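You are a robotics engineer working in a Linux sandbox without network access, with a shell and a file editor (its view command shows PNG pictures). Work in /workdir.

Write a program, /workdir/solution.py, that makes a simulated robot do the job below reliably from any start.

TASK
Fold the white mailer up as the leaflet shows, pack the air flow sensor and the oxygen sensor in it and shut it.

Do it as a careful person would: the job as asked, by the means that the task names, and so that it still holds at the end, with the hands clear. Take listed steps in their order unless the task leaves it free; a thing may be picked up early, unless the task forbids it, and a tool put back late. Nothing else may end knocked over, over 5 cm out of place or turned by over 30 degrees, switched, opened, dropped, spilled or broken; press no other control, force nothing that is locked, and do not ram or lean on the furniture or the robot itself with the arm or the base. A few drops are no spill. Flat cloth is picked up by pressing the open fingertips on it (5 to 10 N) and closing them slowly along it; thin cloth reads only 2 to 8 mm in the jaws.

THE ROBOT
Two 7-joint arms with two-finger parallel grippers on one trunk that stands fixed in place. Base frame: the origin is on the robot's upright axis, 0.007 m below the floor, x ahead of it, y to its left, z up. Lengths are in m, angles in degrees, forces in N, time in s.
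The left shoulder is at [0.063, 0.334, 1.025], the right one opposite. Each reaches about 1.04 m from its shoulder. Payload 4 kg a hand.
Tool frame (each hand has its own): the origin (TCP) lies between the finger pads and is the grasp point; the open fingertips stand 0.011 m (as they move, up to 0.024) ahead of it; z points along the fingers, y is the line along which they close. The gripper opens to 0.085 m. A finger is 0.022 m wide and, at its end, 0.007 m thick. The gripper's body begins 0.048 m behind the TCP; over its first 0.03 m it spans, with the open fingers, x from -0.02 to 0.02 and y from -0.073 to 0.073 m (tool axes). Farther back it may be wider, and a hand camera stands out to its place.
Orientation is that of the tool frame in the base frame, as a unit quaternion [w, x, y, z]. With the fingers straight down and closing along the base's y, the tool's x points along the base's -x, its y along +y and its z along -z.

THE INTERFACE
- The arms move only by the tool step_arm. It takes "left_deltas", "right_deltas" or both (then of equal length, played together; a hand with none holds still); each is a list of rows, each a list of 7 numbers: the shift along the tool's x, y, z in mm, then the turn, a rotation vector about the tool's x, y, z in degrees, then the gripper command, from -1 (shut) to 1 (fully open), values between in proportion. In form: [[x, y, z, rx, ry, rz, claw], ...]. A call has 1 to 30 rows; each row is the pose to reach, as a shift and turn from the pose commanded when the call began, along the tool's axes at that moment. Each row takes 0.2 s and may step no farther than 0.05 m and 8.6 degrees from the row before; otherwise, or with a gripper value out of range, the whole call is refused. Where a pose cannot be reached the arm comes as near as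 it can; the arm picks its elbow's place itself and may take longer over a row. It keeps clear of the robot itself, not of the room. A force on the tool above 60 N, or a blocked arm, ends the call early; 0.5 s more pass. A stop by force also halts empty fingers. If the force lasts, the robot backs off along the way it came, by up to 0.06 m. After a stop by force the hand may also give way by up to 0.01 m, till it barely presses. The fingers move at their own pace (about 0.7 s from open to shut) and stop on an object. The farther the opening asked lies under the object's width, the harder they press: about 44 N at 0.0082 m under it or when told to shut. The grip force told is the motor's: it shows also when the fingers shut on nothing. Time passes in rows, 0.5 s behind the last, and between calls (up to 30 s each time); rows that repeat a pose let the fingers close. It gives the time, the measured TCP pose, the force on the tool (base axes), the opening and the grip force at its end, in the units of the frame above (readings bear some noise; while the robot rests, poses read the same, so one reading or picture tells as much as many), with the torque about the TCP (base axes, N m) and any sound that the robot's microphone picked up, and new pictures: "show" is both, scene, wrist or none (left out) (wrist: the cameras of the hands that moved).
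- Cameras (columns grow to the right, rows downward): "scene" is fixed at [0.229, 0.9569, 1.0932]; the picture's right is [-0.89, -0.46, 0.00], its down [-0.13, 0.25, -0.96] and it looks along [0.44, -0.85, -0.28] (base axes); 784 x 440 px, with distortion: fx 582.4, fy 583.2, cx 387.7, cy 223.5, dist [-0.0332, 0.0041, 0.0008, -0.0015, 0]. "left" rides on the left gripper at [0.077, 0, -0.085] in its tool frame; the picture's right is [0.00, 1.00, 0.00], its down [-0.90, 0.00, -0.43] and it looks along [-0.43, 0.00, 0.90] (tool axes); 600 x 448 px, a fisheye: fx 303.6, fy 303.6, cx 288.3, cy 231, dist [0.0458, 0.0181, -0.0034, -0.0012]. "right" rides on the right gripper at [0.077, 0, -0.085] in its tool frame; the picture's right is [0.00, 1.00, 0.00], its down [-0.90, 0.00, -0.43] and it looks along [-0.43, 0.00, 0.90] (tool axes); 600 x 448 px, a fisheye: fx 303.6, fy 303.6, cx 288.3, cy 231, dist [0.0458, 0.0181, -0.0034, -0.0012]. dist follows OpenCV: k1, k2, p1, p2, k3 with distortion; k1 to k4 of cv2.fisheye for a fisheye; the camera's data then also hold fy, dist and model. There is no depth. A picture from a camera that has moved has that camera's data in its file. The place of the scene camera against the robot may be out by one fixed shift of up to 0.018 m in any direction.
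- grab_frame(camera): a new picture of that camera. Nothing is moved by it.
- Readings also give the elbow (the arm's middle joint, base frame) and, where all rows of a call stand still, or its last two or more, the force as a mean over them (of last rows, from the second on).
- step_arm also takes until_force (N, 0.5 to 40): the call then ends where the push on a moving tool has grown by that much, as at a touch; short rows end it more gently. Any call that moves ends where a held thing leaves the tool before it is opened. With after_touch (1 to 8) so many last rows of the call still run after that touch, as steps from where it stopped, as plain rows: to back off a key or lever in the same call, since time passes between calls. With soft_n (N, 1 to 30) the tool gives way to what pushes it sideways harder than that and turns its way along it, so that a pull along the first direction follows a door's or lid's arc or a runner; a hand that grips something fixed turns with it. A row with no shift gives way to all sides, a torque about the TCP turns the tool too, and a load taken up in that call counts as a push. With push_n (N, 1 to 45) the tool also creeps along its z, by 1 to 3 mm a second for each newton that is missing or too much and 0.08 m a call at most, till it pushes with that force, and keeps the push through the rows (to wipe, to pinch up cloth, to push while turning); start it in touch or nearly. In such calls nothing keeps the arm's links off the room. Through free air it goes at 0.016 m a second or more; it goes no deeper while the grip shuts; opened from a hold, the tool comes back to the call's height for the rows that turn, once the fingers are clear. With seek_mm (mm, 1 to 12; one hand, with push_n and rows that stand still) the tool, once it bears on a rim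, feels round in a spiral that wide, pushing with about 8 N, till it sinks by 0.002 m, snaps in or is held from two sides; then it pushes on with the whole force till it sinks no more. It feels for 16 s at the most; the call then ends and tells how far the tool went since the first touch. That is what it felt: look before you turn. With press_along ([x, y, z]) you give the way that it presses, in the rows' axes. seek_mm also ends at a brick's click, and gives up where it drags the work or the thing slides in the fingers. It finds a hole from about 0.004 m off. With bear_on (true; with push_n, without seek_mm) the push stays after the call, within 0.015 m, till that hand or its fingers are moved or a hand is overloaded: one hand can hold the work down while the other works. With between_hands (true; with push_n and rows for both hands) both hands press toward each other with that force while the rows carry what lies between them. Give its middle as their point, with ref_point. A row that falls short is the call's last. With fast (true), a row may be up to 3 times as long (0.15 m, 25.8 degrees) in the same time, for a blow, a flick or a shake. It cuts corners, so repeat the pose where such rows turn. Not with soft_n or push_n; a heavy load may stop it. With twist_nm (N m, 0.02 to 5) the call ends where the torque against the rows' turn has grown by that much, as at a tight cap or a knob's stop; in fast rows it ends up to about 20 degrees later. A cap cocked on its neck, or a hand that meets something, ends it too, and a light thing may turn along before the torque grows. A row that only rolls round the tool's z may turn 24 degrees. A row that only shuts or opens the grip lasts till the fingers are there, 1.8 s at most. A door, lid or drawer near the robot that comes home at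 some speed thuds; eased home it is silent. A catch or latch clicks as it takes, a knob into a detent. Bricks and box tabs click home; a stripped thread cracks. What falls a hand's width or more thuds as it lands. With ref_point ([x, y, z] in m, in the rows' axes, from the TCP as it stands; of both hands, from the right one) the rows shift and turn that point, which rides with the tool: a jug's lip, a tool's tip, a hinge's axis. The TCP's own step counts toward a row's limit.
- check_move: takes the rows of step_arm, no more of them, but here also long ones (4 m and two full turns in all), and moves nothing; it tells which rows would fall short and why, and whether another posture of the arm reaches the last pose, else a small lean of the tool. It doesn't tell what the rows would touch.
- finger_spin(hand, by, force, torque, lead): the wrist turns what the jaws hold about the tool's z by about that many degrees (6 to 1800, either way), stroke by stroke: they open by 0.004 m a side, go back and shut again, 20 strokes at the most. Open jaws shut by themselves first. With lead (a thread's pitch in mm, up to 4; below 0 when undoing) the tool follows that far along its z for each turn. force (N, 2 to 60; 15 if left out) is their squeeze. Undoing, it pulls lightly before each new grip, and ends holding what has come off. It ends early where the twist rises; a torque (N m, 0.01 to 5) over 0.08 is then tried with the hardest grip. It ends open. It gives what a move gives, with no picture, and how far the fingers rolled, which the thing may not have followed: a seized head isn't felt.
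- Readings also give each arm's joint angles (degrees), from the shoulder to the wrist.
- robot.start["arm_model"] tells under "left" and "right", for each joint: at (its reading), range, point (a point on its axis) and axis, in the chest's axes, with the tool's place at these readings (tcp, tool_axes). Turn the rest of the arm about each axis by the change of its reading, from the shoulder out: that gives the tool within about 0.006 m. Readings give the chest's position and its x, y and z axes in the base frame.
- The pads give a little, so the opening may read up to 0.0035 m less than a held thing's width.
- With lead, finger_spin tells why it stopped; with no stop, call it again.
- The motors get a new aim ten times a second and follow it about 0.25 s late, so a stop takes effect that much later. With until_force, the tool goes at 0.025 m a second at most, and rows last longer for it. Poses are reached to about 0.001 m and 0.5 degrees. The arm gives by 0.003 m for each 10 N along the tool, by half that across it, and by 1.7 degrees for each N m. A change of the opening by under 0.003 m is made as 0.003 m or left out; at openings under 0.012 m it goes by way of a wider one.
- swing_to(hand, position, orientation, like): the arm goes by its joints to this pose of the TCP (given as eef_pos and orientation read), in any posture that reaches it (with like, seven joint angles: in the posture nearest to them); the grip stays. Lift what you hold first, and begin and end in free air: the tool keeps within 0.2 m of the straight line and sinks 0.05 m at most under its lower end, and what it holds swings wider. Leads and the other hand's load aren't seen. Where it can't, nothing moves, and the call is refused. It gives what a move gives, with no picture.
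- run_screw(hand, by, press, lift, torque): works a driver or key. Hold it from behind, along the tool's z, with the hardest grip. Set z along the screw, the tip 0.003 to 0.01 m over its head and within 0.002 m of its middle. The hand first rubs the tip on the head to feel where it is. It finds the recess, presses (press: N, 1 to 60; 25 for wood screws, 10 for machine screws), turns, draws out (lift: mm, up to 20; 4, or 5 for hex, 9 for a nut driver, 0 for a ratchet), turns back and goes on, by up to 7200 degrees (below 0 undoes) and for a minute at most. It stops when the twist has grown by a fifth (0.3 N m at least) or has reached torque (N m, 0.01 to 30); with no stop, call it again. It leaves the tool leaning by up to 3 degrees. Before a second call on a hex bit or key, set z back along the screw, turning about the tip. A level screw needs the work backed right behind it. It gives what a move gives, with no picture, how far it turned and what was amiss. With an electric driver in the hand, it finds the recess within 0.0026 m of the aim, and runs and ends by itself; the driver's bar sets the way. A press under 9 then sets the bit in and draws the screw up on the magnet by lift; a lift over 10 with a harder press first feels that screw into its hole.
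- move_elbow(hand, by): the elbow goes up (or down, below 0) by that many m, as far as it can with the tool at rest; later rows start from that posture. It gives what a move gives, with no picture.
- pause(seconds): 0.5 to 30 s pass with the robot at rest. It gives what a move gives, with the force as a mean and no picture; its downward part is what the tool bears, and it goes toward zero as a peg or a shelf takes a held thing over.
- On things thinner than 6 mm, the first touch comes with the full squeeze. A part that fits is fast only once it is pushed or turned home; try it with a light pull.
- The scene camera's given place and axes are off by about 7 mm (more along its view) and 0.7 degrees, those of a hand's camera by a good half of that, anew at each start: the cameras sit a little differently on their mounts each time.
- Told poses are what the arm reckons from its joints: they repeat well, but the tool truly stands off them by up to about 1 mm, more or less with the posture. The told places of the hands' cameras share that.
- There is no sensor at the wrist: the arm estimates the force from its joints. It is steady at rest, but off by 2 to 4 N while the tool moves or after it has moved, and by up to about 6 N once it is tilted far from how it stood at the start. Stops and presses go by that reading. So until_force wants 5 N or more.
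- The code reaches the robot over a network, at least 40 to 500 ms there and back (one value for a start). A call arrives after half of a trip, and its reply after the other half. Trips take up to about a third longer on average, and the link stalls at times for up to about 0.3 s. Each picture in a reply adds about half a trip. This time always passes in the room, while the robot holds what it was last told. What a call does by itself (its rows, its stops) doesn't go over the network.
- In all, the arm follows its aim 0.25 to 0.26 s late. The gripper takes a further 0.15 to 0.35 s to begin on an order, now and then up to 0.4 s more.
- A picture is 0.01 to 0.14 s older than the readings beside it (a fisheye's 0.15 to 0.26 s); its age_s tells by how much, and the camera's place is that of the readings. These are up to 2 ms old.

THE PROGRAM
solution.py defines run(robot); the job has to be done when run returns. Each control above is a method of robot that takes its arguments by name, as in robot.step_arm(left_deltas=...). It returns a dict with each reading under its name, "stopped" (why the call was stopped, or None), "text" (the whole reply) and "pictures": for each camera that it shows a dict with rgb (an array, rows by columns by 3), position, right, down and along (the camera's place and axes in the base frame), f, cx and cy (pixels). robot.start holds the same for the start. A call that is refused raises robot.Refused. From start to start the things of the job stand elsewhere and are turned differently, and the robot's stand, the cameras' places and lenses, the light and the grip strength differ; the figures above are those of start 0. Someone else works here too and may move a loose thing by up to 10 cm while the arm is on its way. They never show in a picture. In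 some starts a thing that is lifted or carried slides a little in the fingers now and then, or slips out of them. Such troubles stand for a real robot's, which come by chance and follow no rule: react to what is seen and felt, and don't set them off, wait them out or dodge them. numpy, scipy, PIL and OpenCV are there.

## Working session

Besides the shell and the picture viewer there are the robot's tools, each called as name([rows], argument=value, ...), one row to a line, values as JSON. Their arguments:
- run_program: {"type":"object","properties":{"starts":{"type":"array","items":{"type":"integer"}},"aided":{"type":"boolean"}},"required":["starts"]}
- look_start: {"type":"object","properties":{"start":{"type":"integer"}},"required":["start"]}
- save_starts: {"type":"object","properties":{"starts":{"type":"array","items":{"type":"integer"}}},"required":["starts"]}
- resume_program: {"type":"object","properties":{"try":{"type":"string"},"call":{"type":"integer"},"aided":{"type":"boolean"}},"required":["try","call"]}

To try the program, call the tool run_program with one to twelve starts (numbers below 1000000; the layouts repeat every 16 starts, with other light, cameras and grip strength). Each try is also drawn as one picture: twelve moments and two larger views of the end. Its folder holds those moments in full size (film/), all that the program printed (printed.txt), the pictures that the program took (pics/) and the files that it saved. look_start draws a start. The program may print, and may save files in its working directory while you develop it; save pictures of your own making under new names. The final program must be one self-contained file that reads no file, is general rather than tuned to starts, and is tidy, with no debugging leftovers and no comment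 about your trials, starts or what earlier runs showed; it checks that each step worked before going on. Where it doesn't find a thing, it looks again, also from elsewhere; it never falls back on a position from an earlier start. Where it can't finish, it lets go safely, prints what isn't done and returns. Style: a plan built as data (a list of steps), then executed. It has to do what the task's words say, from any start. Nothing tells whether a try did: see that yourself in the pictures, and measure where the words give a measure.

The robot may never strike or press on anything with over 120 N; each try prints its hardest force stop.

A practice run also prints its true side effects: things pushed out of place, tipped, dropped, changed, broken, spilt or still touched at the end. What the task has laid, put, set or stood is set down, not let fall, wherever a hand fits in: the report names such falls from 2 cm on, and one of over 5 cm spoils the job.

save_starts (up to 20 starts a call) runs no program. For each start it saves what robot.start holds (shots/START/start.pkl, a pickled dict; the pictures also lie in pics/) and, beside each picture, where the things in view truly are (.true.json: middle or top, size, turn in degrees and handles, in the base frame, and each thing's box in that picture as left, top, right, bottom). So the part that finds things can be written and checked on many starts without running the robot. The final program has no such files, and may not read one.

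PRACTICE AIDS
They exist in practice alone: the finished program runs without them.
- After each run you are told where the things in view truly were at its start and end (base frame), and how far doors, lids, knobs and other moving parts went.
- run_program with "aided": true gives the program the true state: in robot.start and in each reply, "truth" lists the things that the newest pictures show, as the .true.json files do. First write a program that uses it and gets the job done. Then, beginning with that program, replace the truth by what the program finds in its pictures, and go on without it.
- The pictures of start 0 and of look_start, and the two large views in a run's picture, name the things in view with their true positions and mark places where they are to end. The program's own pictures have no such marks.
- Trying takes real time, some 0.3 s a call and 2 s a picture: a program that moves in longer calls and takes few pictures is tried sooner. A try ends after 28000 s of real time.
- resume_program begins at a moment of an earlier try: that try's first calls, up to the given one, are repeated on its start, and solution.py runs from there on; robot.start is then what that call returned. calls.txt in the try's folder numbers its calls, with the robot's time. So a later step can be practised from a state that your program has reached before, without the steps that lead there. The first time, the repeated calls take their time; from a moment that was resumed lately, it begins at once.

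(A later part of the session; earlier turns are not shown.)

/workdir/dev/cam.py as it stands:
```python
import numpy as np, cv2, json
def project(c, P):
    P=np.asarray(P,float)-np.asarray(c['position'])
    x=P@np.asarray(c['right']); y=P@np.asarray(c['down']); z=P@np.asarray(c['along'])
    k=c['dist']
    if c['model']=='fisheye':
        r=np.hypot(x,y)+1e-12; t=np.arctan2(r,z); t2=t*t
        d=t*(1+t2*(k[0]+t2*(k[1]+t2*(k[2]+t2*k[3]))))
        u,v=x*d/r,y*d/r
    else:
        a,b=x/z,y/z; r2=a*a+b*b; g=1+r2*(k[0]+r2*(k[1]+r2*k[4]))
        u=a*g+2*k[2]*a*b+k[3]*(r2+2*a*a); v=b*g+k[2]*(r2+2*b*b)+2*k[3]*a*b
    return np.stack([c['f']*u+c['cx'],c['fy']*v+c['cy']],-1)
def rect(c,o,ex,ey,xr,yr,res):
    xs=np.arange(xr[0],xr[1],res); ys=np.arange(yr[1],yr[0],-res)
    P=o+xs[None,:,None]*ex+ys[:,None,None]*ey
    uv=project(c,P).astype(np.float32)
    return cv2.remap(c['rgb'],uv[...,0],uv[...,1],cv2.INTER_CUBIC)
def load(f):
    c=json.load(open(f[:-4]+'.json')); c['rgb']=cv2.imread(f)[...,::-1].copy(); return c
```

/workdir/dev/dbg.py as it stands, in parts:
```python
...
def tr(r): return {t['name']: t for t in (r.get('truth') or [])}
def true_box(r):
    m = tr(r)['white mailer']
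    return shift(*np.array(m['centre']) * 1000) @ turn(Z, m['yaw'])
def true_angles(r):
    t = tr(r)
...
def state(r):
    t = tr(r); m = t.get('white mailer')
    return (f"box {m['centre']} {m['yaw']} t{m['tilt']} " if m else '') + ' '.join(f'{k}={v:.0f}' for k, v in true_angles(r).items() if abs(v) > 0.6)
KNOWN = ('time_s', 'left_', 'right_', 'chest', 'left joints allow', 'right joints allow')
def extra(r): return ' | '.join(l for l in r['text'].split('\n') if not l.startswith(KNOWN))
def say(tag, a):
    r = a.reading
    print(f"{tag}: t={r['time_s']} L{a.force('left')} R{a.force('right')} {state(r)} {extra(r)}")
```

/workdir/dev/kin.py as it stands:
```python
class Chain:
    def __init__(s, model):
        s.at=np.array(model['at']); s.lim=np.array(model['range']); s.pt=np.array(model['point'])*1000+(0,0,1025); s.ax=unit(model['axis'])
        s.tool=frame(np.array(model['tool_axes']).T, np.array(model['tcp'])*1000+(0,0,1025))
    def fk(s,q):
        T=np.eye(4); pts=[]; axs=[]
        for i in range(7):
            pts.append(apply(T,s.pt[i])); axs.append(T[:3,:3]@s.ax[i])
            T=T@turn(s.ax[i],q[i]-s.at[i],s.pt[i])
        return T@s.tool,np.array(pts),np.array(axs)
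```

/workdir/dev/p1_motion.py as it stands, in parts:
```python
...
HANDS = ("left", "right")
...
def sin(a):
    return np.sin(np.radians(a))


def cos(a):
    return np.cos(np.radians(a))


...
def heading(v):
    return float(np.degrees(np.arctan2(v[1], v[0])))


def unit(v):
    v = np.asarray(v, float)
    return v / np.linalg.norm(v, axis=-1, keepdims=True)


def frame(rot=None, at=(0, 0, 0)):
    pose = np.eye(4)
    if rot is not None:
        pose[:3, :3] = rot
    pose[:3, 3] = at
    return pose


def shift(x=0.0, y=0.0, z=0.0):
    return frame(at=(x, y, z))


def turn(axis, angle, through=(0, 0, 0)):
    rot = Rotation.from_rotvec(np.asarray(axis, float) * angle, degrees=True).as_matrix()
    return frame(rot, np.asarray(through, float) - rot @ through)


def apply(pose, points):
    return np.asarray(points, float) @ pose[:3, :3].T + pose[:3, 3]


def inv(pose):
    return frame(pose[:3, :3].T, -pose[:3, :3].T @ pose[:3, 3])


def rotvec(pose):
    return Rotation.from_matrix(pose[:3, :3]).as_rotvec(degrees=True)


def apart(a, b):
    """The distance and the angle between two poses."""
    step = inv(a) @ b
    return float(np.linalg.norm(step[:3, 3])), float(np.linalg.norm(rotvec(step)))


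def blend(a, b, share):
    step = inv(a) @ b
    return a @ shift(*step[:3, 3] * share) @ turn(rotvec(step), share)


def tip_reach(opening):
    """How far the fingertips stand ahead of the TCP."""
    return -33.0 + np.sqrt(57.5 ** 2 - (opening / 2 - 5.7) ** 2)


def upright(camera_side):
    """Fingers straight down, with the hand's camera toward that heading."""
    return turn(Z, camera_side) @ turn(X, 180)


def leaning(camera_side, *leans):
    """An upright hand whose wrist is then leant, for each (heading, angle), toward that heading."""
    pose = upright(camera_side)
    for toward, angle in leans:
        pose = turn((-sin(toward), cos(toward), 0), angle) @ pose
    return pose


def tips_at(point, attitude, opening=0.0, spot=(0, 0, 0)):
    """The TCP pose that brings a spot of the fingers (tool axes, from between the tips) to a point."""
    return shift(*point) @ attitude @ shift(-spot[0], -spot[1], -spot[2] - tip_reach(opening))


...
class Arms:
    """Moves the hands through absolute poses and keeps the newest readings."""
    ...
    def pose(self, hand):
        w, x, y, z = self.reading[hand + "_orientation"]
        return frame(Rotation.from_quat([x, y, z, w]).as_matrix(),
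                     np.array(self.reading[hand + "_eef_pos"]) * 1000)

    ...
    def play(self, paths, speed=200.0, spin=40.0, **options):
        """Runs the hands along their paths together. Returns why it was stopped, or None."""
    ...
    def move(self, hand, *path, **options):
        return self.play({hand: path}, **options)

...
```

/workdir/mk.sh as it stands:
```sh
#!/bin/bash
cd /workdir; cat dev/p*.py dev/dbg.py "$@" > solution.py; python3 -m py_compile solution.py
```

View /workdir/tmp/m.png

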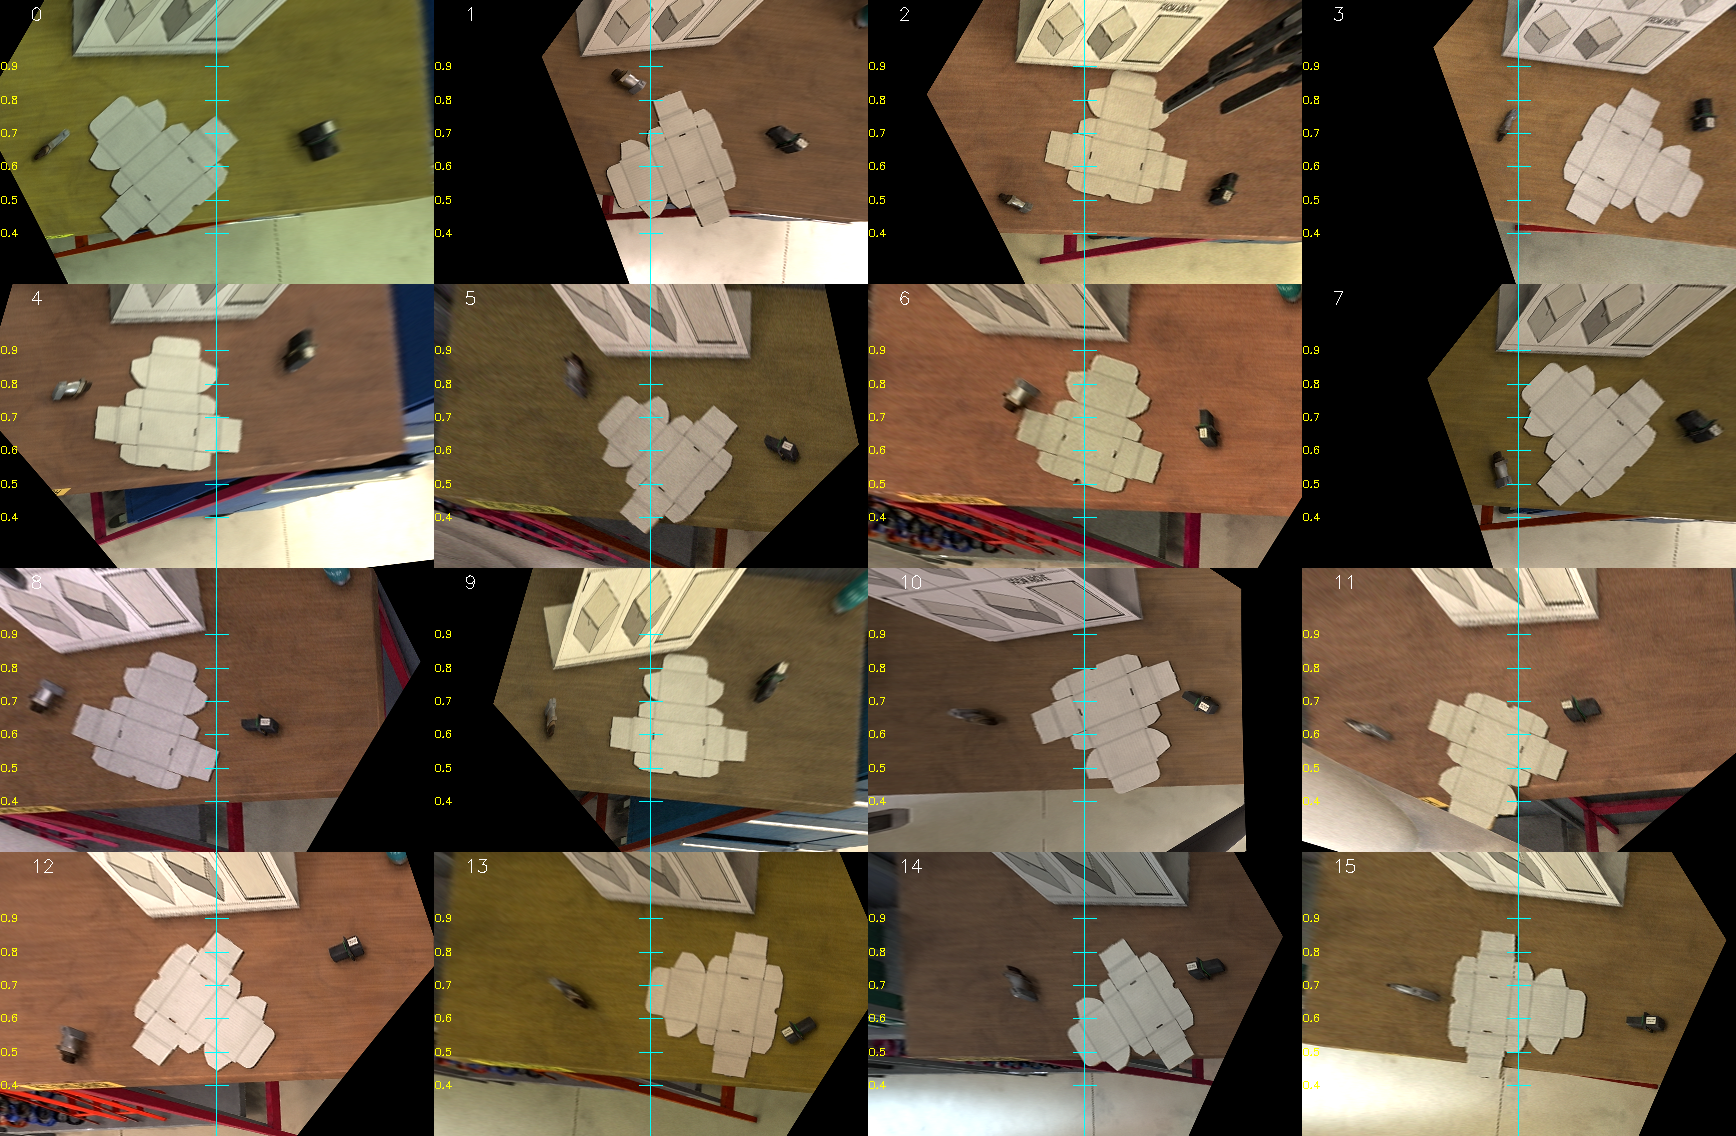

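```bash
cd /workdir; cat > dev/p2_mailer.py <<'EOF'


# ---------------------------------------------------------------- the mailer
# Its frame: origin in the middle of the floor panel, x to the right, y toward the lid, z up.

CARD = 1.5            # half the card's thickness
HALF_DEPTH = 51.5     # from the middle to the creases of the front and back wall
HALF_WIDTH = 83.3     # from the middle to the creases of the side walls
HEIGHT = 58.2
RIM = 6.6             # the strip between a side's outer and inner wall
EAR_CREASE = 80.0
WING_CREASE = 72.3
LID_LENGTH = 99.6
SIDE = {"left": -1, "right": 1}


def cut_pattern():
    """Each panel's parent, a point on its crease, the crease's axis and the panel's flat outline."""
    def both(half):
        return half + [(-x, y) for x, y in reversed(half)]

    lid = HALF_DEPTH + HEIGHT
    flap = lid + LID_LENGTH
    rim = HALF_WIDTH + HEIGHT
    inner = rim + RIM
    ear = [(80, 55), (126, 55), (129.5, 58.5), (129.5, 93), (104, 107.5), (80, 109)]
    panels = {
        "floor": (None, None, None, both([(HALF_WIDTH, -HALF_DEPTH), (HALF_WIDTH, HALF_DEPTH)])),
        "front": ("floor", (0, -HALF_DEPTH, 0), -X,
                  both([(80, -HALF_DEPTH), (80, -111), (10.5, -111), (8.5, -104.5), (3.5, -100.5)])),
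        "back": ("floor", (0, HALF_DEPTH, 0), X, both([(80, HALF_DEPTH), (80, lid)])),
        "lid": ("back", (0, lid, 0), X, both([(WING_CREASE, lid), (WING_CREASE, flap)])),
        "flap": ("lid", (0, flap, 0), X, both([(68, flap), (68, 238), (65.5, 249), (59, 257), (48, 260)])),
    }
    for side, s in SIDE.items():
        for name, parent, crease, outline in (
                ("front ear", "front", EAR_CREASE, [(x, -y) for x, y in ear]),
                ("back ear", "back", EAR_CREASE, ear),
                ("outer", "floor", HALF_WIDTH, [(HALF_WIDTH, -53), (rim, -53), (rim, 53), (HALF_WIDTH, 53)]),
                ("rim", side + " outer", rim, [(rim, -49), (inner, -49), (inner, 49), (rim, 49)]),
                ("inner", side + " rim", inner, [(inner, -49), (204.5, -46), (204.5, 46), (inner, 49)]),
                ("wing", "lid", WING_CREASE, [(WING_CREASE, 111), (83, 113), (94, 120), (108, 135), (121, 155),
                                              (121, 186), (WING_CREASE, 202)])):
            panels[f"{side} {name}"] = (parent, (s * crease, 0, 0), -s * Y, [(s * x, y) for x, y in outline])
    return panels


PANELS = cut_pattern()


def panel_pose(name, angles):
    """What carries a panel's flat outline to its place, with the creases folded by these angles."""
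    parent, through, axis, _ = PANELS[name]
    if parent is None:
        return np.eye(4)
    return panel_pose(parent, angles) @ turn(axis, angles.get(name, 0.0), through)
EOF
cat > dev/geo.py <<'EOF'
import glob, sys
for _f in sorted(glob.glob('/workdir/dev/p*.py')): exec(open(_f).read())
exec(open('/workdir/dev/dbg.py').read())
sys.path.insert(0,'/workdir/dev')
import cam
from scipy.spatial import ConvexHull, cKDTree
from functools import lru_cache
def _prism(yz, hx): return np.array([(s*hx,y,z) for y,z in yz for s in (-1,1)])
def _disc(c,r,n=8): return [(c[0]+r*cos(a),c[1]+r*sin(a)) for a in np.arange(n)*360/n]
@lru_cache(None)
def grip_parts(w):
    zf=tip_reach(w)-44.5; yf=w/2+7.5
    th=np.degrees(np.arctan2(37,44)-np.arctan2(yf-13.2,zf+77.5))
    d=(30.6+31.5*cos(th)+4.1*sin(th),-83.5+31.5*sin(th)-4.1*cos(th))
    f={'pad':_prism([(w/2,zf+7),(w/2+8,zf+7),(w/2+8,zf+44.5),(w/2,zf+44.5)],11),
       'follower':_prism(_disc((yf,zf),6)+_disc((yf+18,zf-6.5),6)+[(w/2+12,zf+16),(w/2+3,zf+16)],13.5),
       'spring':_prism(_disc((yf,zf),6)+_disc((13.2,-77.5),6),19.5),
       'coupler':_prism(_disc(d,6)+_disc((yf+18,zf-6.5),6),13.5),
       'driver':_prism(_disc(d,6)+_disc((30.6,-83.5),7),13.5)}
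    P={}
    for k,v in f.items(): P[k+'+']=v; P[k+'-']=v*(1,-1,1)
    cyl=lambda r,z0,z1:np.array([(x,y,z) for x,y in _disc((0,0),r,12) for z in (z0,z1)])
    P['base']=np.vstack([cyl(37.5,-142,-105),_prism([(-42,-95),(42,-95),(-42,-76),(42,-76),(20,-65),(-20,-65)],28)])
    P['wrist']=cyl(44,-142,-350)
    P['vision']=np.array([(x,y,z) for x in (30,70) for y in (-45,45) for z in (-168,-142)],float)
    P['camera']=apply(shift(77,0,-85)@turn(Y,-25.5),[(x,y,z) for x in (-16,16) for y in (-16,16) for z in (-30,0)])
    P['bracket']=np.array([(x,y,z+dz) for x,z in ((30,-125),(75,-103)) for y in (-6,6) for dz in (-4,4)],float)
    return P
def _samp(v,step):
    h=ConvexHull(v); out=[]
    for t in h.simplices:
        a,b,c=v[t]; n=int(max(np.linalg.norm(b-a),np.linalg.norm(c-a),np.linalg.norm(c-b))/step)+1
        i,j=np.mgrid[0:n+1,0:n+1]; m=i+j<=n
        out.append(a+np.outer(i[m]/n,b-a)+np.outer(j[m]/n,c-a))
    p=np.vstack(out); _,k=np.unique(np.round(p/(step*.7)),axis=0,return_index=True)
    return np.vstack([p[k],v])
@lru_cache(None)
def grip_pts(w):
    P=grip_parts(w); S={k:_samp(v,2.5 if k[:3] in('pad','fol') else 4 if k not in ('wrist','vision') else 8) for k,v in P.items()}
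    return np.vstack(list(S.values())), np.array([k for k,v in S.items() for _ in v])
def poly_dist(q,poly):
    poly=np.array(poly,float); a=poly; b=np.roll(poly,-1,0); e=b-a
    t=np.clip(((q[:,None,:2]-a)*e).sum(-1)/(e*e).sum(-1),0,1)
    d=np.linalg.norm(q[:,None,:2]-a-t[...,None]*e,axis=-1).min(1)
    x,y=q[:,0:1],q[:,1:2]
    ins=((((a[:,1]>y)!=(b[:,1]>y))&(x<e[:,0]*(y-a[:,1])/(e[:,1]+1e-12)+a[:,0])).sum(1)%2)==1
    dz=np.abs(q[:,2])-CARD
    return np.where(ins,np.where(dz<0,-d,dz),np.hypot(d,np.maximum(dz,0)))
def clear(T,w,angles,lim=12):
    pts,lab=grip_pts(int(round(w))); p=apply(T,pts); out=[]
    for n in PANELS:
        q=apply(inv(panel_pose(n,angles)),p); m=np.abs(q[:,2])<lim+2
        if not m.any(): continue
        d=poly_dist(q[m],PANELS[n][3]); l=lab[m]; pad=np.char.startswith(l,'pad')
        for mm in (pad,~pad):
            if mm.any():
                k=np.argmin(np.where(mm,d,1e9))
                if d[k]<lim: out.append(f'{n}/{l[k]}:{d[k]:.0f}')
    k=np.argmin(p[:,2])
    if p[k,2]+CARD<lim: out.append(f'table/{lab[k]}:{p[k,2]+CARD:.0f}')
    return ' '.join(out)
def hands_gap(T1,w1,T2,w2):
    p1,l1=grip_pts(int(round(w1))); p2,l2=grip_pts(int(round(w2)))
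    d,i=cKDTree(apply(T1,p1)).query(apply(T2,p2[::3]),distance_upper_bound=80); k=np.argmin(d)
    return f'{l1[i[k]]}/{l2[::3][k]}:{d[k]:.0f}' if d[k]<80 else 'far'
def draw(hands,angles,views=((0,90),(-90,0),(0,0),(-60,30)),size=400,scale=1.0,centre=(0,20,70)):
    ims=[]
    for az,el in views:
        if el==90: az=-90
        f=np.array([cos(az)*cos(el),sin(az)*cos(el),sin(el)]); r=np.array([-sin(az),cos(az),0]); u=np.cross(f,r)
        im=np.full((size,size,3),255,np.uint8)
        pr=lambda P:np.round(np.c_[size/2+(P-centre)@r*scale,size/2-(P-centre)@u*scale]).astype(np.int32)
        for n in PANELS:
            P=apply(panel_pose(n,angles),[(x,y,0) for x,y in PANELS[n][3]])
            o=im.copy(); cv2.fillPoly(o,[pr(P)],(150,200,220)); im=cv2.addWeighted(im,.7,o,.3,0); cv2.polylines(im,[pr(P)],True,(0,0,0),1)
        for (T,w),col in zip(hands,((200,0,0),(0,0,200),(0,150,0),(150,0,150))):
            for v in grip_parts(int(round(w))).values(): cv2.polylines(im,[cv2.convexHull(pr(apply(T,v)))],True,col,1)
        ims.append(im)
    return np.hstack(ims)
exec(open('/workdir/dev/kin.py').read())
EOF
cat > tmp/a.py <<'EOF'
exec(open('dev/geo.py').read())
ims=[]
for i,h in ((2,'left'),(11,'right'),(10,'right'),(8,'right')):
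    s=pickle.load(open(f'shots/{i}/start.pkl','rb'))
    class R: start=s
    a=Arms(R); c=s['pictures']['scene']; k=3
    im=cv2.resize(np.clip(c['rgb'][...,::-1]*2.2,0,255).astype(np.uint8),None,fx=k,fy=k,interpolation=cv2.INTER_CUBIC)
    for v in grip_parts(85).values():
        uv=(cam.project(c,apply(a.pose(h),v)/1000)+.5)*k
        cv2.polylines(im,[cv2.convexHull(uv.astype(np.int32))],True,(0,255,0),1)
    u,v=(cam.project(c,a.pose(h)[:3,3]/1000)*k).astype(int)
    ims.append(im[0:640,u-260:u+300])
cv2.imwrite('tmp/m.png',np.hstack(ims[:3]))
EOF
python3 tmp/a.py
```

```text
(no output)
```

View /workdir/tmp/m.png

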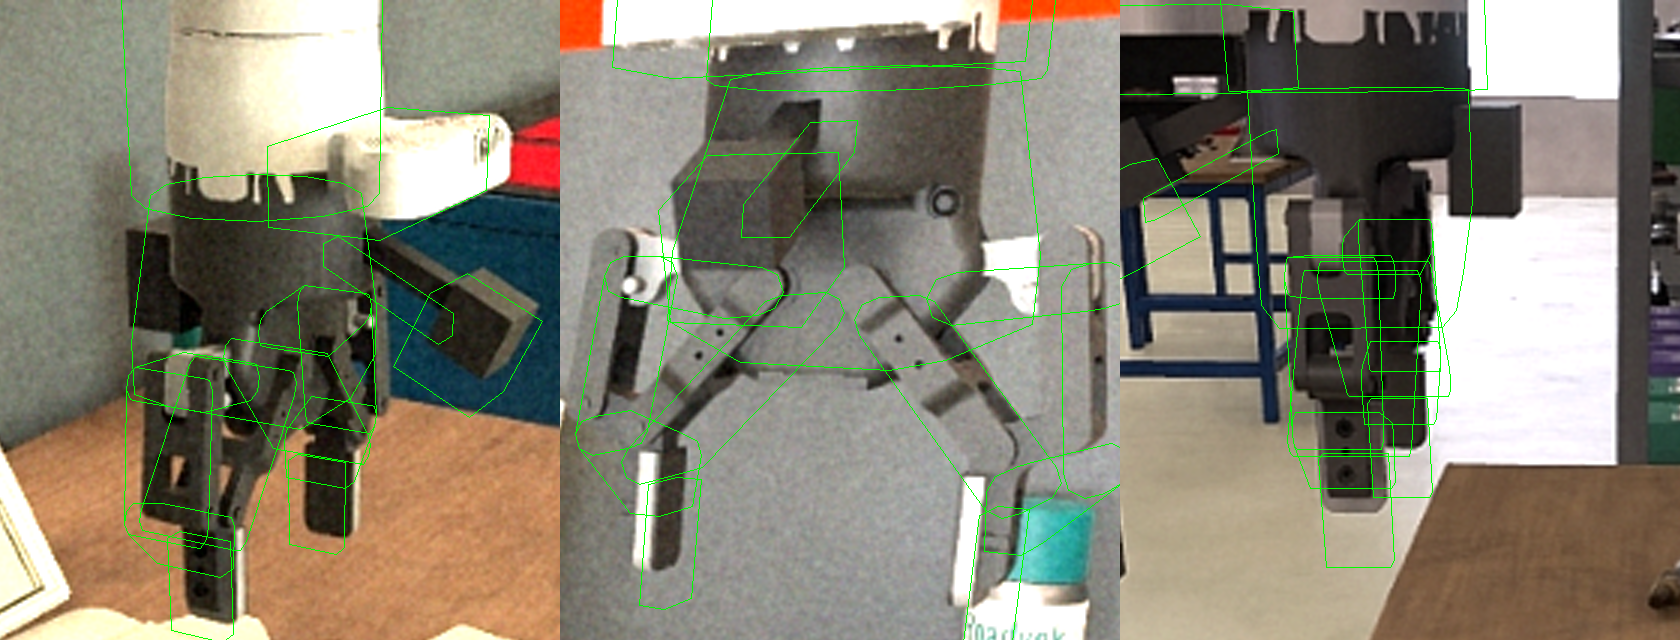

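```bash
cd /workdir; python3 - <<'EOF'
s=open('dev/geo.py').read()
s=s.replace("    P['bracket']=","    P['rear']=np.array([(x,y,z) for x in (-35,-55) for y in (-13,13) for z in (-133,-98)],float)\n    P['bracket']=")
s=s.replace("for x in (-16,16) for y in (-16,16) for z in (-30,0)","for x in (-13,13) for y in (-13,13) for z in (-33,0)")
open('dev/geo.py','w').write(s)
EOF
cat > dev/kin.py <<'EOF'
def _rod(a,t):
    t=np.radians(t); K=np.array([[0,-a[2],a[1]],[a[2],0,-a[0]],[-a[1],a[0],0]])
    return np.eye(3)+np.sin(t)*K+(1-np.cos(t))*K@K
class Chain:
    def __init__(s, model):
        s.at=np.array(model['at']); s.lim=np.array(model['range']); s.pt=np.array(model['point'])*1000+(0,0,1025); s.ax=unit(model['axis'])
        s.tool=frame(Rotation.from_matrix(np.array(model['tool_axes']).T).as_matrix(), np.array(model['tcp'])*1000+(0,0,1025))
    def fk(s,q):
        R=np.eye(3); p=np.zeros(3); pts=[]; axs=[]
        for i in range(7):
            pts.append(R@s.pt[i]+p); axs.append(R@s.ax[i])
            r=_rod(s.ax[i],q[i]-s.at[i]); p=p+R@(s.pt[i]-r@s.pt[i]); R=R@r
        return frame(R,p)@s.tool,np.array(pts),np.array(axs)
    def ik(s,T,q,it=15):
        q=np.array(q,float); mid=s.lim.mean(1); half=np.ptp(s.lim,axis=1)/2
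        for k in range(it):
            F,p,a=s.fk(q); e=np.r_[(T[:3,3]-F[:3,3])/300,np.radians(F[:3,:3]@rotvec(inv(F)@T))]
            if np.linalg.norm(e)<2e-3 and k>1: break
            J=np.vstack([np.cross(a,F[:3,3]-p).T/300,a.T]); u=(q-mid)/half
            W=np.diag(1/(1+30*u**40)); Ji=W@J.T@np.linalg.inv(J@W@J.T+1e-4*np.eye(6))
            up=np.r_[np.cross(a[:3],p[3]-p[:3])[:,2],0,0,0,0]/400
            d=Ji@e+(np.eye(7)-np.linalg.pinv(J)@J)@(-0.15*u**9+0.02*up)*(k<2)
            d*=min(1,.3/np.abs(d).max()); q=np.clip(q+np.degrees(d),s.lim[:,0],s.lim[:,1])
        return q,apart(s.fk(q)[0],T)
_s=pickle.load(open('/workdir/shots/9/start.pkl','rb'))
CH={h:Chain(_s['arm_model'][h]) for h in HANDS}
HOMEQ=[0,25,-35,80,15,80,142]
def follow(hand,poses,q=HOMEQ,names=None,quiet=False):
    c=CH[hand]; q=np.array(q,float); ok=True
    for k,T in enumerate(poses):
        T0=c.fk(q)[0]; d,a=apart(T0,T); n=int(max(d/30,a/8))+1; worst=0; m=999
        for i in range(n):
            q,e=c.ik(blend(T0,T,(i+1)/n),q); worst=max(worst,e[0],e[1]*3); m=min(m,(q-c.lim[:,0]).min(),(c.lim[:,1]-q).min())
        ok&=worst<2
        if not quiet: print(hand,names[k] if names else k,np.round(q).astype(int),f'margin {m:.0f}','wrist',np.round(c.fk(q)[1][5]).astype(int),'FAIL %.0f'%worst if worst>2 else '')
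    return q if not quiet else (q,ok)
EOF
cat > tmp/a.py <<'EOF'
exec(open('dev/geo.py').read())
def tool(z,x):
    z=unit(z); x=unit(np.array(x,float)-z*np.dot(x,z)); return frame(np.c_[x,np.cross(z,x),z])
for xb in (460,600):
    print('xb',xb)
    B=shift(xb,0,745)@turn(Z,-90)
    # front push by right hand
    for cs in (-90,0,90,180):
        print('cam',cs)
        pre=[shift(480,-200,950)@upright(180-a) for a in np.arange(0,{-90:0,180:90,90:180,0:270}[cs]+1,90)]
        q,_=follow('right',pre,quiet=True)
        follow('right',[B@tips_at((35,-98,-22),leaning(cs,(-90,45))),B@tips_at((35,-35,35),leaning(cs,(-90,10)))],q)
xb=540;B=shift(xb,0,745)@turn(Z,-90)
for sx in (1,-1):
    print('ear pinch cam radial',sx)
    g=tips_at((108,74,0),tool((-cos(35),-sin(35),0),(0,sx,0)),3)
    ps=[B@shift(0,0,h)@panel_pose('back',{'back':a})@g for a,h in ((0,75),(45,30),(90,0),(132,0))]
    pre=[shift(520,-250,950)@upright(180-a) for a in ((0,90,180) if sx>0 else (0,))]
    follow('right',pre+ps)
    for a,h in ((0,75),(30,0),(45,0),(60,0),(90,0),(132,0)): print(a,clear(panel_pose('back',{'back':a})@g,3,{'back':a,'front':77}))
EOF
time python3 tmp/a.py
```

```text
xb 460
cam -90
right 0 [ 73  55  -5 133 109  51  -8] margin 9 wrist [126 -35 959] 
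right 1 [ 26  39 -26 109  42  35 100] margin 13 wrist [ 367  -35 1109] 
cam 0
right 0 [ 108   63   42  134  -33  -15 -144] margin 8 wrist [126 -35 959] 
right 1 [  59   37   23  110  -14   28 -120] margin 12 wrist [ 367  -35 1109] 
cam 90
right 0 [113  67  50 134   0 -12 -89] margin 8 wrist [126 -35 959] 
right 1 [ 42  36  -3 109  18  29 -59] margin 12 wrist [ 367  -35 1109] 
cam 180
right 0 [116  71  56 134  28 -14 -29] margin 8 wrist [126 -35 959] 
right 1 [ 31  37 -18 109  35  33  16] margin 12 wrist [ 367  -35 1109] 
xb 600
cam -90
right 0 [ 56  54   1 122 122  42   4] margin 21 wrist [266 -35 959] 
right 1 [ 17  50 -28  85  38  47 119] margin 27 wrist [ 507  -35 1109] 
cam 0
right 0 [  81   60   37  123  -27  -20 -129] margin 20 wrist [266 -35 959] 
right 1 [  45   47   20   87  -14   41 -112] margin 26 wrist [ 507  -35 1109] 
cam 90
right 0 [ 87  65  47 124  -2 -18 -68] margin 20 wrist [266 -35 959] 
right 1 [ 31  46  -3  86  12  40 -42] margin 26 wrist [ 507  -35 1109] 
cam 180
right 0 [ 92  70  55 124  23 -19  -7] margin 20 wrist [266 -35 959] 
right 1 [ 21  48 -21  85  31  44  34] margin 25 wrist [ 507  -35 1109] 
ear pinch cam radial 1
right 0 [-14  31 -37  90  20  66 153] margin 22 wrist [ 520 -250 1260] 
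right 1 [ -1  27 -16  90   8  63  73] margin 29 wrist [ 520 -250 1260] 
right 2 [14 26  6 91 -3 63 -7] margin 54 wrist [ 520 -250 1260] 
right 3 [   0   92 -172    2  103  117   40] margin 0 wrist [ 795 -356 1015] FAIL 106
right 4 [ -12  113 -144   39   78  109   36] margin 0 wrist [ 743 -382  926] 
right 5 [ -34  119 -121   86   82   78   49] margin 7 wrist [ 592 -382  959] 
right 6 [-53 116 -90 112 103  36  60] margin 7 wrist [ 448 -382  904] 
0 right back ear/pad+:0 right back ear/follower+:3 right outer/pad+:12 table/coupler+:-61
30 right back ear/pad+:-24 right back ear/follower+:3 right outer/pad-:11 table/coupler+:-21
45 right back ear/pad-:-24 right back ear/follower-:3 right outer/pad+:11 table/coupler+:1
60 right back ear/pad-:-24 right back ear/follower-:3 right outer/pad+:11 table/pad+:8
90 right back ear/pad+:-17 right back ear/follower+:3 right outer/pad+:12
132 right back ear/pad+:-23 right back ear/follower+:3 right outer/pad-:2 right outer/follower-:9 right rim/follower-:7 right inner/coupler-:3 table/pad-:5
ear pinch cam radial -1
right 0 [-14  31 -37  90  20  66 153] margin 22 wrist [ 520 -250 1260] 
right 1 [  -3  103 -175    2   98  117  175] margin 0 wrist [ 778 -391  876] FAIL 71
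right 2 [  -7  115 -164   40   95  116  175] margin 0 wrist [ 741 -382  927] FAIL 120
right 3 [ -26  126 -138   86   93   90  175] margin 0 wrist [ 590 -381  962] FAIL 156
right 4 [-48  91 -64 113 163   2 166] margin 0 wrist [ 448 -381  904] FAIL 115
0 right back ear/pad+:0 right back ear/follower+:3 right outer/pad+:12 table/coupler-:-61
30 right back ear/pad-:-24 right back ear/follower+:3 right outer/pad+:11 table/coupler-:-21
45 right back ear/pad+:-24 right back ear/follower+:3 right outer/pad+:11 table/camera:-1
60 right back ear/pad+:-24 right back ear/follower+:3 right outer/pad-:11 table/camera:3
90 right back ear/pad-:-17 right back ear/follower+:3 right outer/pad+:12 table/camera:11
132 right back ear/pad-:-23 right back ear/follower+:3 right outer/pad+:2 right outer/follower+:9 right rim/follower+:7 right inner/coupler+:3 table/camera:-0
real	0m1.508s
user	0m1.489s
sys	0m0.088s
```

```bash
cd /workdir; python3 - <<'EOF'
s=open('dev/dbg.py').read()
s=s.replace('''def true_box(r):
    m = tr(r)['white mailer']
    return shift(*np.array(m['centre']) * 1000) @ turn(Z, m['yaw'])
''','''LONG = {'front wall':'front','back wall':'back','tuck flap':'flap','lid':'lid'}
for _s in ('left','right'):
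    LONG.update({_s+' front ear':_s+' front ear',_s+' back ear':_s+' back ear',_s+' outer wall':_s+' outer',_s+' wall top':_s+' rim',_s+' inner wall':_s+' inner',_s+' lid wing':_s+' wing'})
def true_named(r):
    t = tr(r)
    return {s: t['white mailer ' + n]['now'] for n, s in LONG.items() if 'white mailer ' + n in t}
def true_box(r):
    t = tr(r); m = t['white mailer']; ang = true_named(r)
    A = [np.zeros(3)]; W = [np.array(m['centre']) * 1000]
    for n, s in LONG.items():
        if s not in ang: continue
        chain = s; ok = True
        while PANELS[chain][0] != 'floor':
            chain = PANELS[chain][0]; ok &= chain in ang
        if not ok: continue
        p = np.array(PANELS[s][1], float)
        if 'ear' in s: p[1] = 81.3 if 'back' in s else -81.3
        if 'wing' in s: p[1] = 157.9
        A.append(apply(panel_pose(s, ang), p)); W.append(np.array(t['white mailer ' + n]['pivot']) * 1000)
    A = np.array(A); W = np.array(W); a = A - A.mean(0); w = W - W.mean(0)
    yaw = np.degrees(np.arctan2((a[:, 0] * w[:, 1] - a[:, 1] * w[:, 0]).sum(), (a[:, :2] * w[:, :2]).sum())) if len(A) > 3 else m['yaw']
    return shift(*W.mean(0)) @ turn(Z, yaw) @ shift(*-A.mean(0))
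''')
s=s.replace('''    return (f"box {m['centre']} {m['yaw']} t{m['tilt']} " if m else '')''','''    B = true_box(r) if m else None
    return (f"box {B[:3, 3]} {heading(B[:, 0]):.1f} t{m['tilt']} " if m else '')''')
s=s.replace("if not l.startswith(KNOWN))","if not l.startswith(KNOWN)).replace(\"the force on the tool changed by as much as was asked; the commanded pose now lies on the row's line, as far along as the tool got\", 'touch')")
open('dev/dbg.py','w').write(s)
EOF
cat > dev/e1.py <<'EOF'
def run(robot):
    a = Arms(robot)
    B = true_box(a.reading)
    h = 'left' if B[1, 3] > 0 else 'right'; o = 'right' if h == 'left' else 'left'
    c = B[:3, 3]; U = upright(180)
    a.play({o: [shift(450, -SIDE[o] * 420, 1000) @ U] * 2, h: [tips_at(c + (0, 0, 120), U, 85), tips_at(c + (0, 0, 10), U, 85)]})
    a.move(h, tips_at(c + (0, 0, -10), U, 85), until_force=6); say('touch', a)
    a.move(h, *[a.aim[h]] * 4, shift(-50, 0, 0) @ a.aim[h], push_n=15, speed=50); say('drag', a); print(a.pose(h)[:3, 3]); a.aim[h] = a.pose(h)
    a.move(h, *[a.aim[h]] * 2, a.aim[h] @ turn(Z, 15), push_n=15, spin=20); say('turn', a); print(a.reading[h + '_ft_torque'])
EOF
./mk.sh dev/e1.py
```

```text
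(no output)
```

run_program(starts=[12,25,2], aided=true)

```text
start 12: the program ran to its end; ended at 9 s after 4 calls; force stops 0; side effects: return box is still touched; picture: runs/011_start12/film.png
truly, at the start (base frame, m): white mailer middle [0.633, 0.043, 0.744], turned 144.0 degrees; air flow sensor middle [0.767, -0.412, 0.751], turned -71.0 degrees; white mailer inside top [0.63, 0.04, 0.745], turned 144.0 degrees; oxygen sensor middle [0.49, 0.348, 0.753], turned -9.0 degrees; white mailer right inner wall middle [0.49, 0.146, 0.744], turned to -0.0 degrees (shut 90.0, open 0.0); white mailer right wall top middle [0.515, 0.128, 0.744], turned to -0.0 degrees (shut 90.0, open 0.0); white mailer right front ear middle [0.596, 0.167, 0.744], turned to -0.0 degrees (shut 90.0, open 0.0); white mailer right outer wall middle [0.541, 0.109, 0.744], turned to -0.0 degrees (shut 90.0, open 0.0); white mailer tuck flap middle [0.496, -0.147, 0.744], turned to -0.0 degrees (shut 90.0, open 0.0); white mailer right back ear middle [0.503, 0.039, 0.744], turned to 0.0 degrees (shut 90.0, open 0.0); white mailer right lid wing middle [0.464, -0.032, 0.744], turned to 0.0 degrees (shut 90.0, open 0.0); white mailer lid middle [0.54, -0.086, 0.744], turned to -0.0 degrees (shut 90.0, open 0.0); white mailer front wall middle [0.68, 0.108, 0.744], turned to 0.0 degrees (shut 90.0, open 0.0); white mailer left lid wing middle [0.615, -0.141, 0.744], turned to 0.0 degrees (shut 90.0, open 0.0); white mailer back wall middle [0.586, -0.022, 0.744], turned to -0.0 degrees (shut 90.0, open 0.0); white mailer left back ear middle [0.67, -0.081, 0.744], turned to 0.0 degrees (shut 90.0, open 0.0)
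truly, at the end (base frame, m): white mailer middle [0.589, 0.041, 0.744], turned 145.0 degrees; air flow sensor middle [0.767, -0.412, 0.751], turned -71.0 degrees; white mailer inside top [0.587, 0.037, 0.745], turned 145.0 degrees; oxygen sensor middle [0.49, 0.348, 0.753], turned -9.0 degrees; white mailer back wall middle [0.543, -0.025, 0.744], turned to 0.0 degrees (shut 90.0, open 0.0); white mailer front wall middle [0.636, 0.106, 0.744], turned to 0.0 degrees (shut 90.0, open 0.0); white mailer right outer wall middle [0.498, 0.106, 0.744], turned to 0.1 degrees (shut 90.0, open 0.0); white mailer left outer wall middle [0.681, -0.025, 0.744], turned to 0.0 degrees (shut 90.0, open 0.0); white mailer right back ear middle [0.46, 0.036, 0.744], turned to 0.1 degrees (shut 90.0, open 0.0); white mailer right front ear middle [0.552, 0.164, 0.744], turned to 0.0 degrees (shut 90.0, open 0.0); white mailer left back ear middle [0.627, -0.083, 0.744], turned to 0.0 degrees (shut 90.0, open 0.0); white mailer left front ear middle [0.719, 0.046, 0.744], turned to 0.0 degrees (shut 90.0, open 0.0); white mailer right wall top middle [0.471, 0.125, 0.744], turned to -0.0 degrees (shut 90.0, open 0.0); white mailer left wall top middle [0.707, -0.043, 0.744], turned to 0.0 degrees (shut 90.0, open 0.0); white mailer lid middle [0.497, -0.089, 0.744], turned to -0.0 degrees (shut 90.0, open 0.0); white mailer right inner wall middle [0.446, 0.143, 0.744], turned to -0.0 degrees (shut 90.0, open 0.0)
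truly, parts that move: white mailer right inner wall turns from 90 (shut) to 0 (open) degrees: -0 at the start, -0 to -0 on the way, -0 at the end; white mailer right wall top turns from 90 (shut) to 0 (open) degrees: -0 at the start, -0 to -0 on the way, -0 at the end; white mailer right front ear turns from 90 (shut) to 0 (open) degrees: -0 at the start, -0 to -0 on the way, 0 at the end; white mailer right outer wall turns from 90 (shut) to 0 (open) degrees: -0 at the start, -0 to 0.1 on the way, 0.1 at the end; white mailer tuck flap turns from 90 (shut) to 0 (open) degrees: -0 at the start, -0 to -0 on the way, -0 at the end; white mailer right back ear turns from 90 (shut) to 0 (open) degrees: 0 at the start, 0 to 0.1 on the way, 0.1 at the end; white mailer right lid wing turns from 90 (shut) to 0 (open) degrees: 0 at the start, 0 to 0 on the way, 0 at the end; white mailer lid turns from 90 (shut) to 0 (open) degrees: -0 at the start, -0 to -0 on the way, -0 at the end
touch: t=4.6 L[-0.6  2.3  0.5] R[1.6 0.9 0.1] box [633.6  42.7 744. ] 144.3 t0  stopped in row 1 (left hand): touch
drag: t=7.1 L[ 7.5  0.9 11.9] R[1.7 0.8 0.2] box [589.9  40.8 744. ] 145.0 t0  
[587.9  41.3 754.5]
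turn: t=9.0 L[ 2.  -0.2 14.7] R[1.7 0.9 0. ] box [589.4  40.5 744. ] 144.6 t0  
[-0.07, 0.29, 0.49]

start 25: the program ran to its end; ended at 11 s after 4 calls; force stops 0; side effects: return box is still touched; return box front is still touched; picture: runs/011_start25/film.png
truly, at the start (base frame, m): white mailer middle [0.604, -0.086, 0.744], turned -96.0 degrees; air flow sensor middle [0.765, -0.347, 0.752], turned -22.0 degrees; white mailer inside top [0.608, -0.087, 0.746], turned -96.0 degrees; oxygen sensor middle [0.649, 0.308, 0.754], turned 1.0 degrees; white mailer left front ear middle [0.536, 0.024, 0.744], turned to -0.0 degrees (shut 90.0, open 0.0); white mailer left inner wall middle [0.622, 0.089, 0.744], turned to -0.0 degrees (shut 90.0, open 0.0); white mailer left wall top middle [0.619, 0.058, 0.744], turned to -0.0 degrees (shut 90.0, open 0.0); white mailer left outer wall middle [0.616, 0.026, 0.744], turned to -0.0 degrees (shut 90.0, open 0.0); white mailer front wall middle [0.524, -0.078, 0.744], turned to 0.0 degrees (shut 90.0, open 0.0); white mailer left back ear middle [0.693, 0.007, 0.744], turned to 0.0 degrees (shut 90.0, open 0.0)
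truly, at the end (base frame, m): white mailer middle [0.604, -0.086, 0.745], turned -96.0 degrees; air flow sensor middle [0.765, -0.347, 0.752], turned -22.0 degrees; white mailer inside top [0.608, -0.087, 0.746], turned -96.0 degrees; oxygen sensor middle [0.649, 0.308, 0.754], turned 1.0 degrees; white mailer front wall middle [0.524, -0.078, 0.744], turned to 0.0 degrees (shut 90.0, open 0.0); white mailer right front ear middle [0.514, -0.18, 0.745], turned to 0.0 degrees (shut 90.0, open 0.0); white mailer left front ear middle [0.536, 0.024, 0.745], turned to 0.0 degrees (shut 90.0, open 0.0); white mailer right outer wall middle [0.592, -0.198, 0.745], turned to 0.0 degrees (shut 90.0, open 0.0); white mailer left outer wall middle [0.616, 0.026, 0.745], turned to 0.0 degrees (shut 90.0, open 0.0); white mailer back wall middle [0.684, -0.095, 0.745], turned to -0.0 degrees (shut 90.0, open 0.0); white mailer right wall top middle [0.589, -0.23, 0.745], turned to -0.0 degrees (shut 90.0, open 0.0); white mailer left wall top middle [0.619, 0.058, 0.745], turned to 0.0 degrees (shut 90.0, open 0.0); white mailer right back ear middle [0.672, -0.196, 0.745], turned to 0.0 degrees (shut 90.0, open 0.0); white mailer left back ear middle [0.693, 0.007, 0.745], turned to 0.0 degrees (shut 90.0, open 0.0); white mailer right inner wall middle [0.585, -0.262, 0.745], turned to -0.0 degrees (shut 90.0, open 0.0); white mailer left inner wall middle [0.622, 0.089, 0.745], turned to 0.0 degrees (shut 90.0, open 0.0)
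truly, parts that move: white mailer left front ear turns from 90 (shut) to 0 (open) degrees: -0 at the start, -0 to -0 on the way, 0 at the end; white mailer left inner wall turns from 90 (shut) to 0 (open) degrees: -0 at the start, -0 to -0 on the way, 0 at the end; white mailer left wall top turns from 90 (shut) to 0 (open) degrees: -0 at the start, -0 to -0 on the way, 0 at the end; white mailer left outer wall turns from 90 (shut) to 0 (open) degrees: -0 at the start, -0 to -0 on the way, 0 at the end; white mailer front wall turns from 90 (shut) to 0 (open) degrees: 0 at the start, 0 to 0 on the way, 0 at the end; white mailer left back ear turns from 90 (shut) to 0 (open) degrees: 0 at the start, 0 to 0 on the way, 0 at the end; white mailer back wall turns from 90 (shut) to 0 (open) degrees: -0 at the start, -0 to -0 on the way, -0 at the end; white mailer right outer wall turns from 90 (shut) to 0 (open) degrees: -0 at the start, -0 to -0 on the way, 0 at the end
touch: t=6.3 L[-0.9 -0.1 -0.7] R[-0.1  1.1  1.9] box [603.9 -86.2 744.4] -96.1 t0  stopped in row 1 (right hand): touch
drag: t=8.9 L[-0.7 -0.3 -0.2] R[ 8.1  0.5 11.6] box [603.8 -86.2 744.8] -96.0 t0  
[560.5 -85.3 754.1]
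turn: t=10.9 L[-0.5 -0.2 -0.1] R[-0.4  0.3 13.1] box [603.8 -86.2 744.8] -96.0 t0  
[0.25, 0.21, 0.09]

start 2: the program ran to its end; ended at 9 s after 4 calls; force stops 0; side effects: return box is still touched; picture: runs/011_start2/film.png
truly, at the start (base frame, m): white mailer middle [0.618, -0.078, 0.744], turned -102.0 degrees; air flow sensor middle [0.535, -0.387, 0.752], turned 153.0 degrees; white mailer inside top [0.622, -0.079, 0.746], turned -102.0 degrees; oxygen sensor middle [0.491, 0.224, 0.754], turned -114.0 degrees; white mailer left front ear middle [0.561, 0.038, 0.744], turned to -0.0 degrees (shut 90.0, open 0.0); white mailer left inner wall middle [0.654, 0.094, 0.744], turned to -0.0 degrees (shut 90.0, open 0.0); white mailer left wall top middle [0.647, 0.064, 0.744], turned to -0.0 degrees (shut 90.0, open 0.0); white mailer left outer wall middle [0.641, 0.032, 0.744], turned to -0.0 degrees (shut 90.0, open 0.0); white mailer front wall middle [0.539, -0.062, 0.744], turned to 0.0 degrees (shut 90.0, open 0.0); white mailer left back ear middle [0.716, 0.006, 0.744], turned to 0.0 degrees (shut 90.0, open 0.0); white mailer right inner wall middle [0.582, -0.251, 0.744], turned to -0.0 degrees (shut 90.0, open 0.0); white mailer right front ear middle [0.519, -0.162, 0.744], turned to -0.0 degrees (shut 90.0, open 0.0); white mailer right wall top middle [0.588, -0.22, 0.744], turned to -0.0 degrees (shut 90.0, open 0.0); white mailer right outer wall middle [0.595, -0.188, 0.744], turned to -0.0 degrees (shut 90.0, open 0.0); white mailer back wall middle [0.697, -0.095, 0.744], turned to -0.0 degrees (shut 90.0, open 0.0); white mailer left lid wing middle [0.793, -0.02, 0.744], turned to 0.0 degrees (shut 90.0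, open 0.0)
truly, at the end (base frame, m): white mailer middle [0.587, -0.076, 0.744], turned -102.0 degrees; air flow sensor middle [0.535, -0.387, 0.752], turned 153.0 degrees; white mailer inside top [0.591, -0.077, 0.746], turned -102.0 degrees; oxygen sensor middle [0.491, 0.224, 0.754], turned -114.0 degrees; white mailer front wall middle [0.509, -0.06, 0.744], turned to 0.1 degrees (shut 90.0, open 0.0); white mailer back wall middle [0.666, -0.093, 0.744], turned to 0.0 degrees (shut 90.0, open 0.0); white mailer right outer wall middle [0.564, -0.186, 0.744], turned to 0.1 degrees (shut 90.0, open 0.0); white mailer left outer wall middle [0.61, 0.034, 0.744], turned to 0.1 degrees (shut 90.0, open 0.0); white mailer right front ear middle [0.488, -0.16, 0.744], turned to 0.1 degrees (shut 90.0, open 0.0); white mailer left front ear middle [0.531, 0.04, 0.744], turned to 0.1 degrees (shut 90.0, open 0.0); white mailer right back ear middle [0.643, -0.193, 0.744], turned to 0.1 degrees (shut 90.0, open 0.0); white mailer left back ear middle [0.686, 0.007, 0.744], turned to 0.1 degrees (shut 90.0, open 0.0); white mailer right wall top middle [0.557, -0.218, 0.745], turned to 0.0 degrees (shut 90.0, open 0.0); white mailer left wall top middle [0.617, 0.065, 0.745], turned to 0.0 degrees (shut 90.0, open 0.0); white mailer right inner wall middle [0.55, -0.249, 0.745], turned to 0.0 degrees (shut 90.0, open 0.0); white mailer lid middle [0.743, -0.11, 0.744], turned to -0.0 degrees (shut 90.0, open 0.0)
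truly, parts that move: white mailer left front ear turns from 90 (shut) to 0 (open) degrees: -0 at the start, -0 to 0.1 on the way, 0.1 at the end; white mailer left inner wall turns from 90 (shut) to 0 (open) degrees: -0 at the start, -0 to -0 on the way, -0 at the end; white mailer left wall top turns from 90 (shut) to 0 (open) degrees: -0 at the start, -0 to -0 on the way, 0 at the end; white mailer left outer wall turns from 90 (shut) to 0 (open) degrees: -0 at the start, -0 to 0.1 on the way, 0.1 at the end; white mailer front wall turns from 90 (shut) to 0 (open) degrees: 0 at the start, 0 to 0.1 on the way, 0.1 at the end; white mailer left back ear turns from 90 (shut) to 0 (open) degrees: 0 at the start, 0 to 0.1 on the way, 0.1 at the end; white mailer right inner wall turns from 90 (shut) to 0 (open) degrees: -0 at the start, -0 to -0 on the way, 0 at the end; white mailer right front ear turns from 90 (shut) to 0 (open) degrees: -0 at the start, -0 to 0.1 on the way, 0.1 at the end
touch: t=4.7 L[-1.4 -0.7 -0.6] R[-0.8 -2.   1.1] box [617.7 -78.4 744. ] -101.7 t0  stopped in row 1 (right hand): touch
drag: t=7.3 L[-1.4 -0.6 -0.5] R[ 7.2 -1.1 12.2] box [586.9 -76.3 744.1] -101.9 t0  
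[575.  -77.5 753.8]
turn: t=9.2 L[-1.5 -0.6 -0.6] R[ 0.7  0.4 14.1] box [586.9 -76.3 744.1] -101.9 t0  
[0.05, 0.18, 0.3]
```

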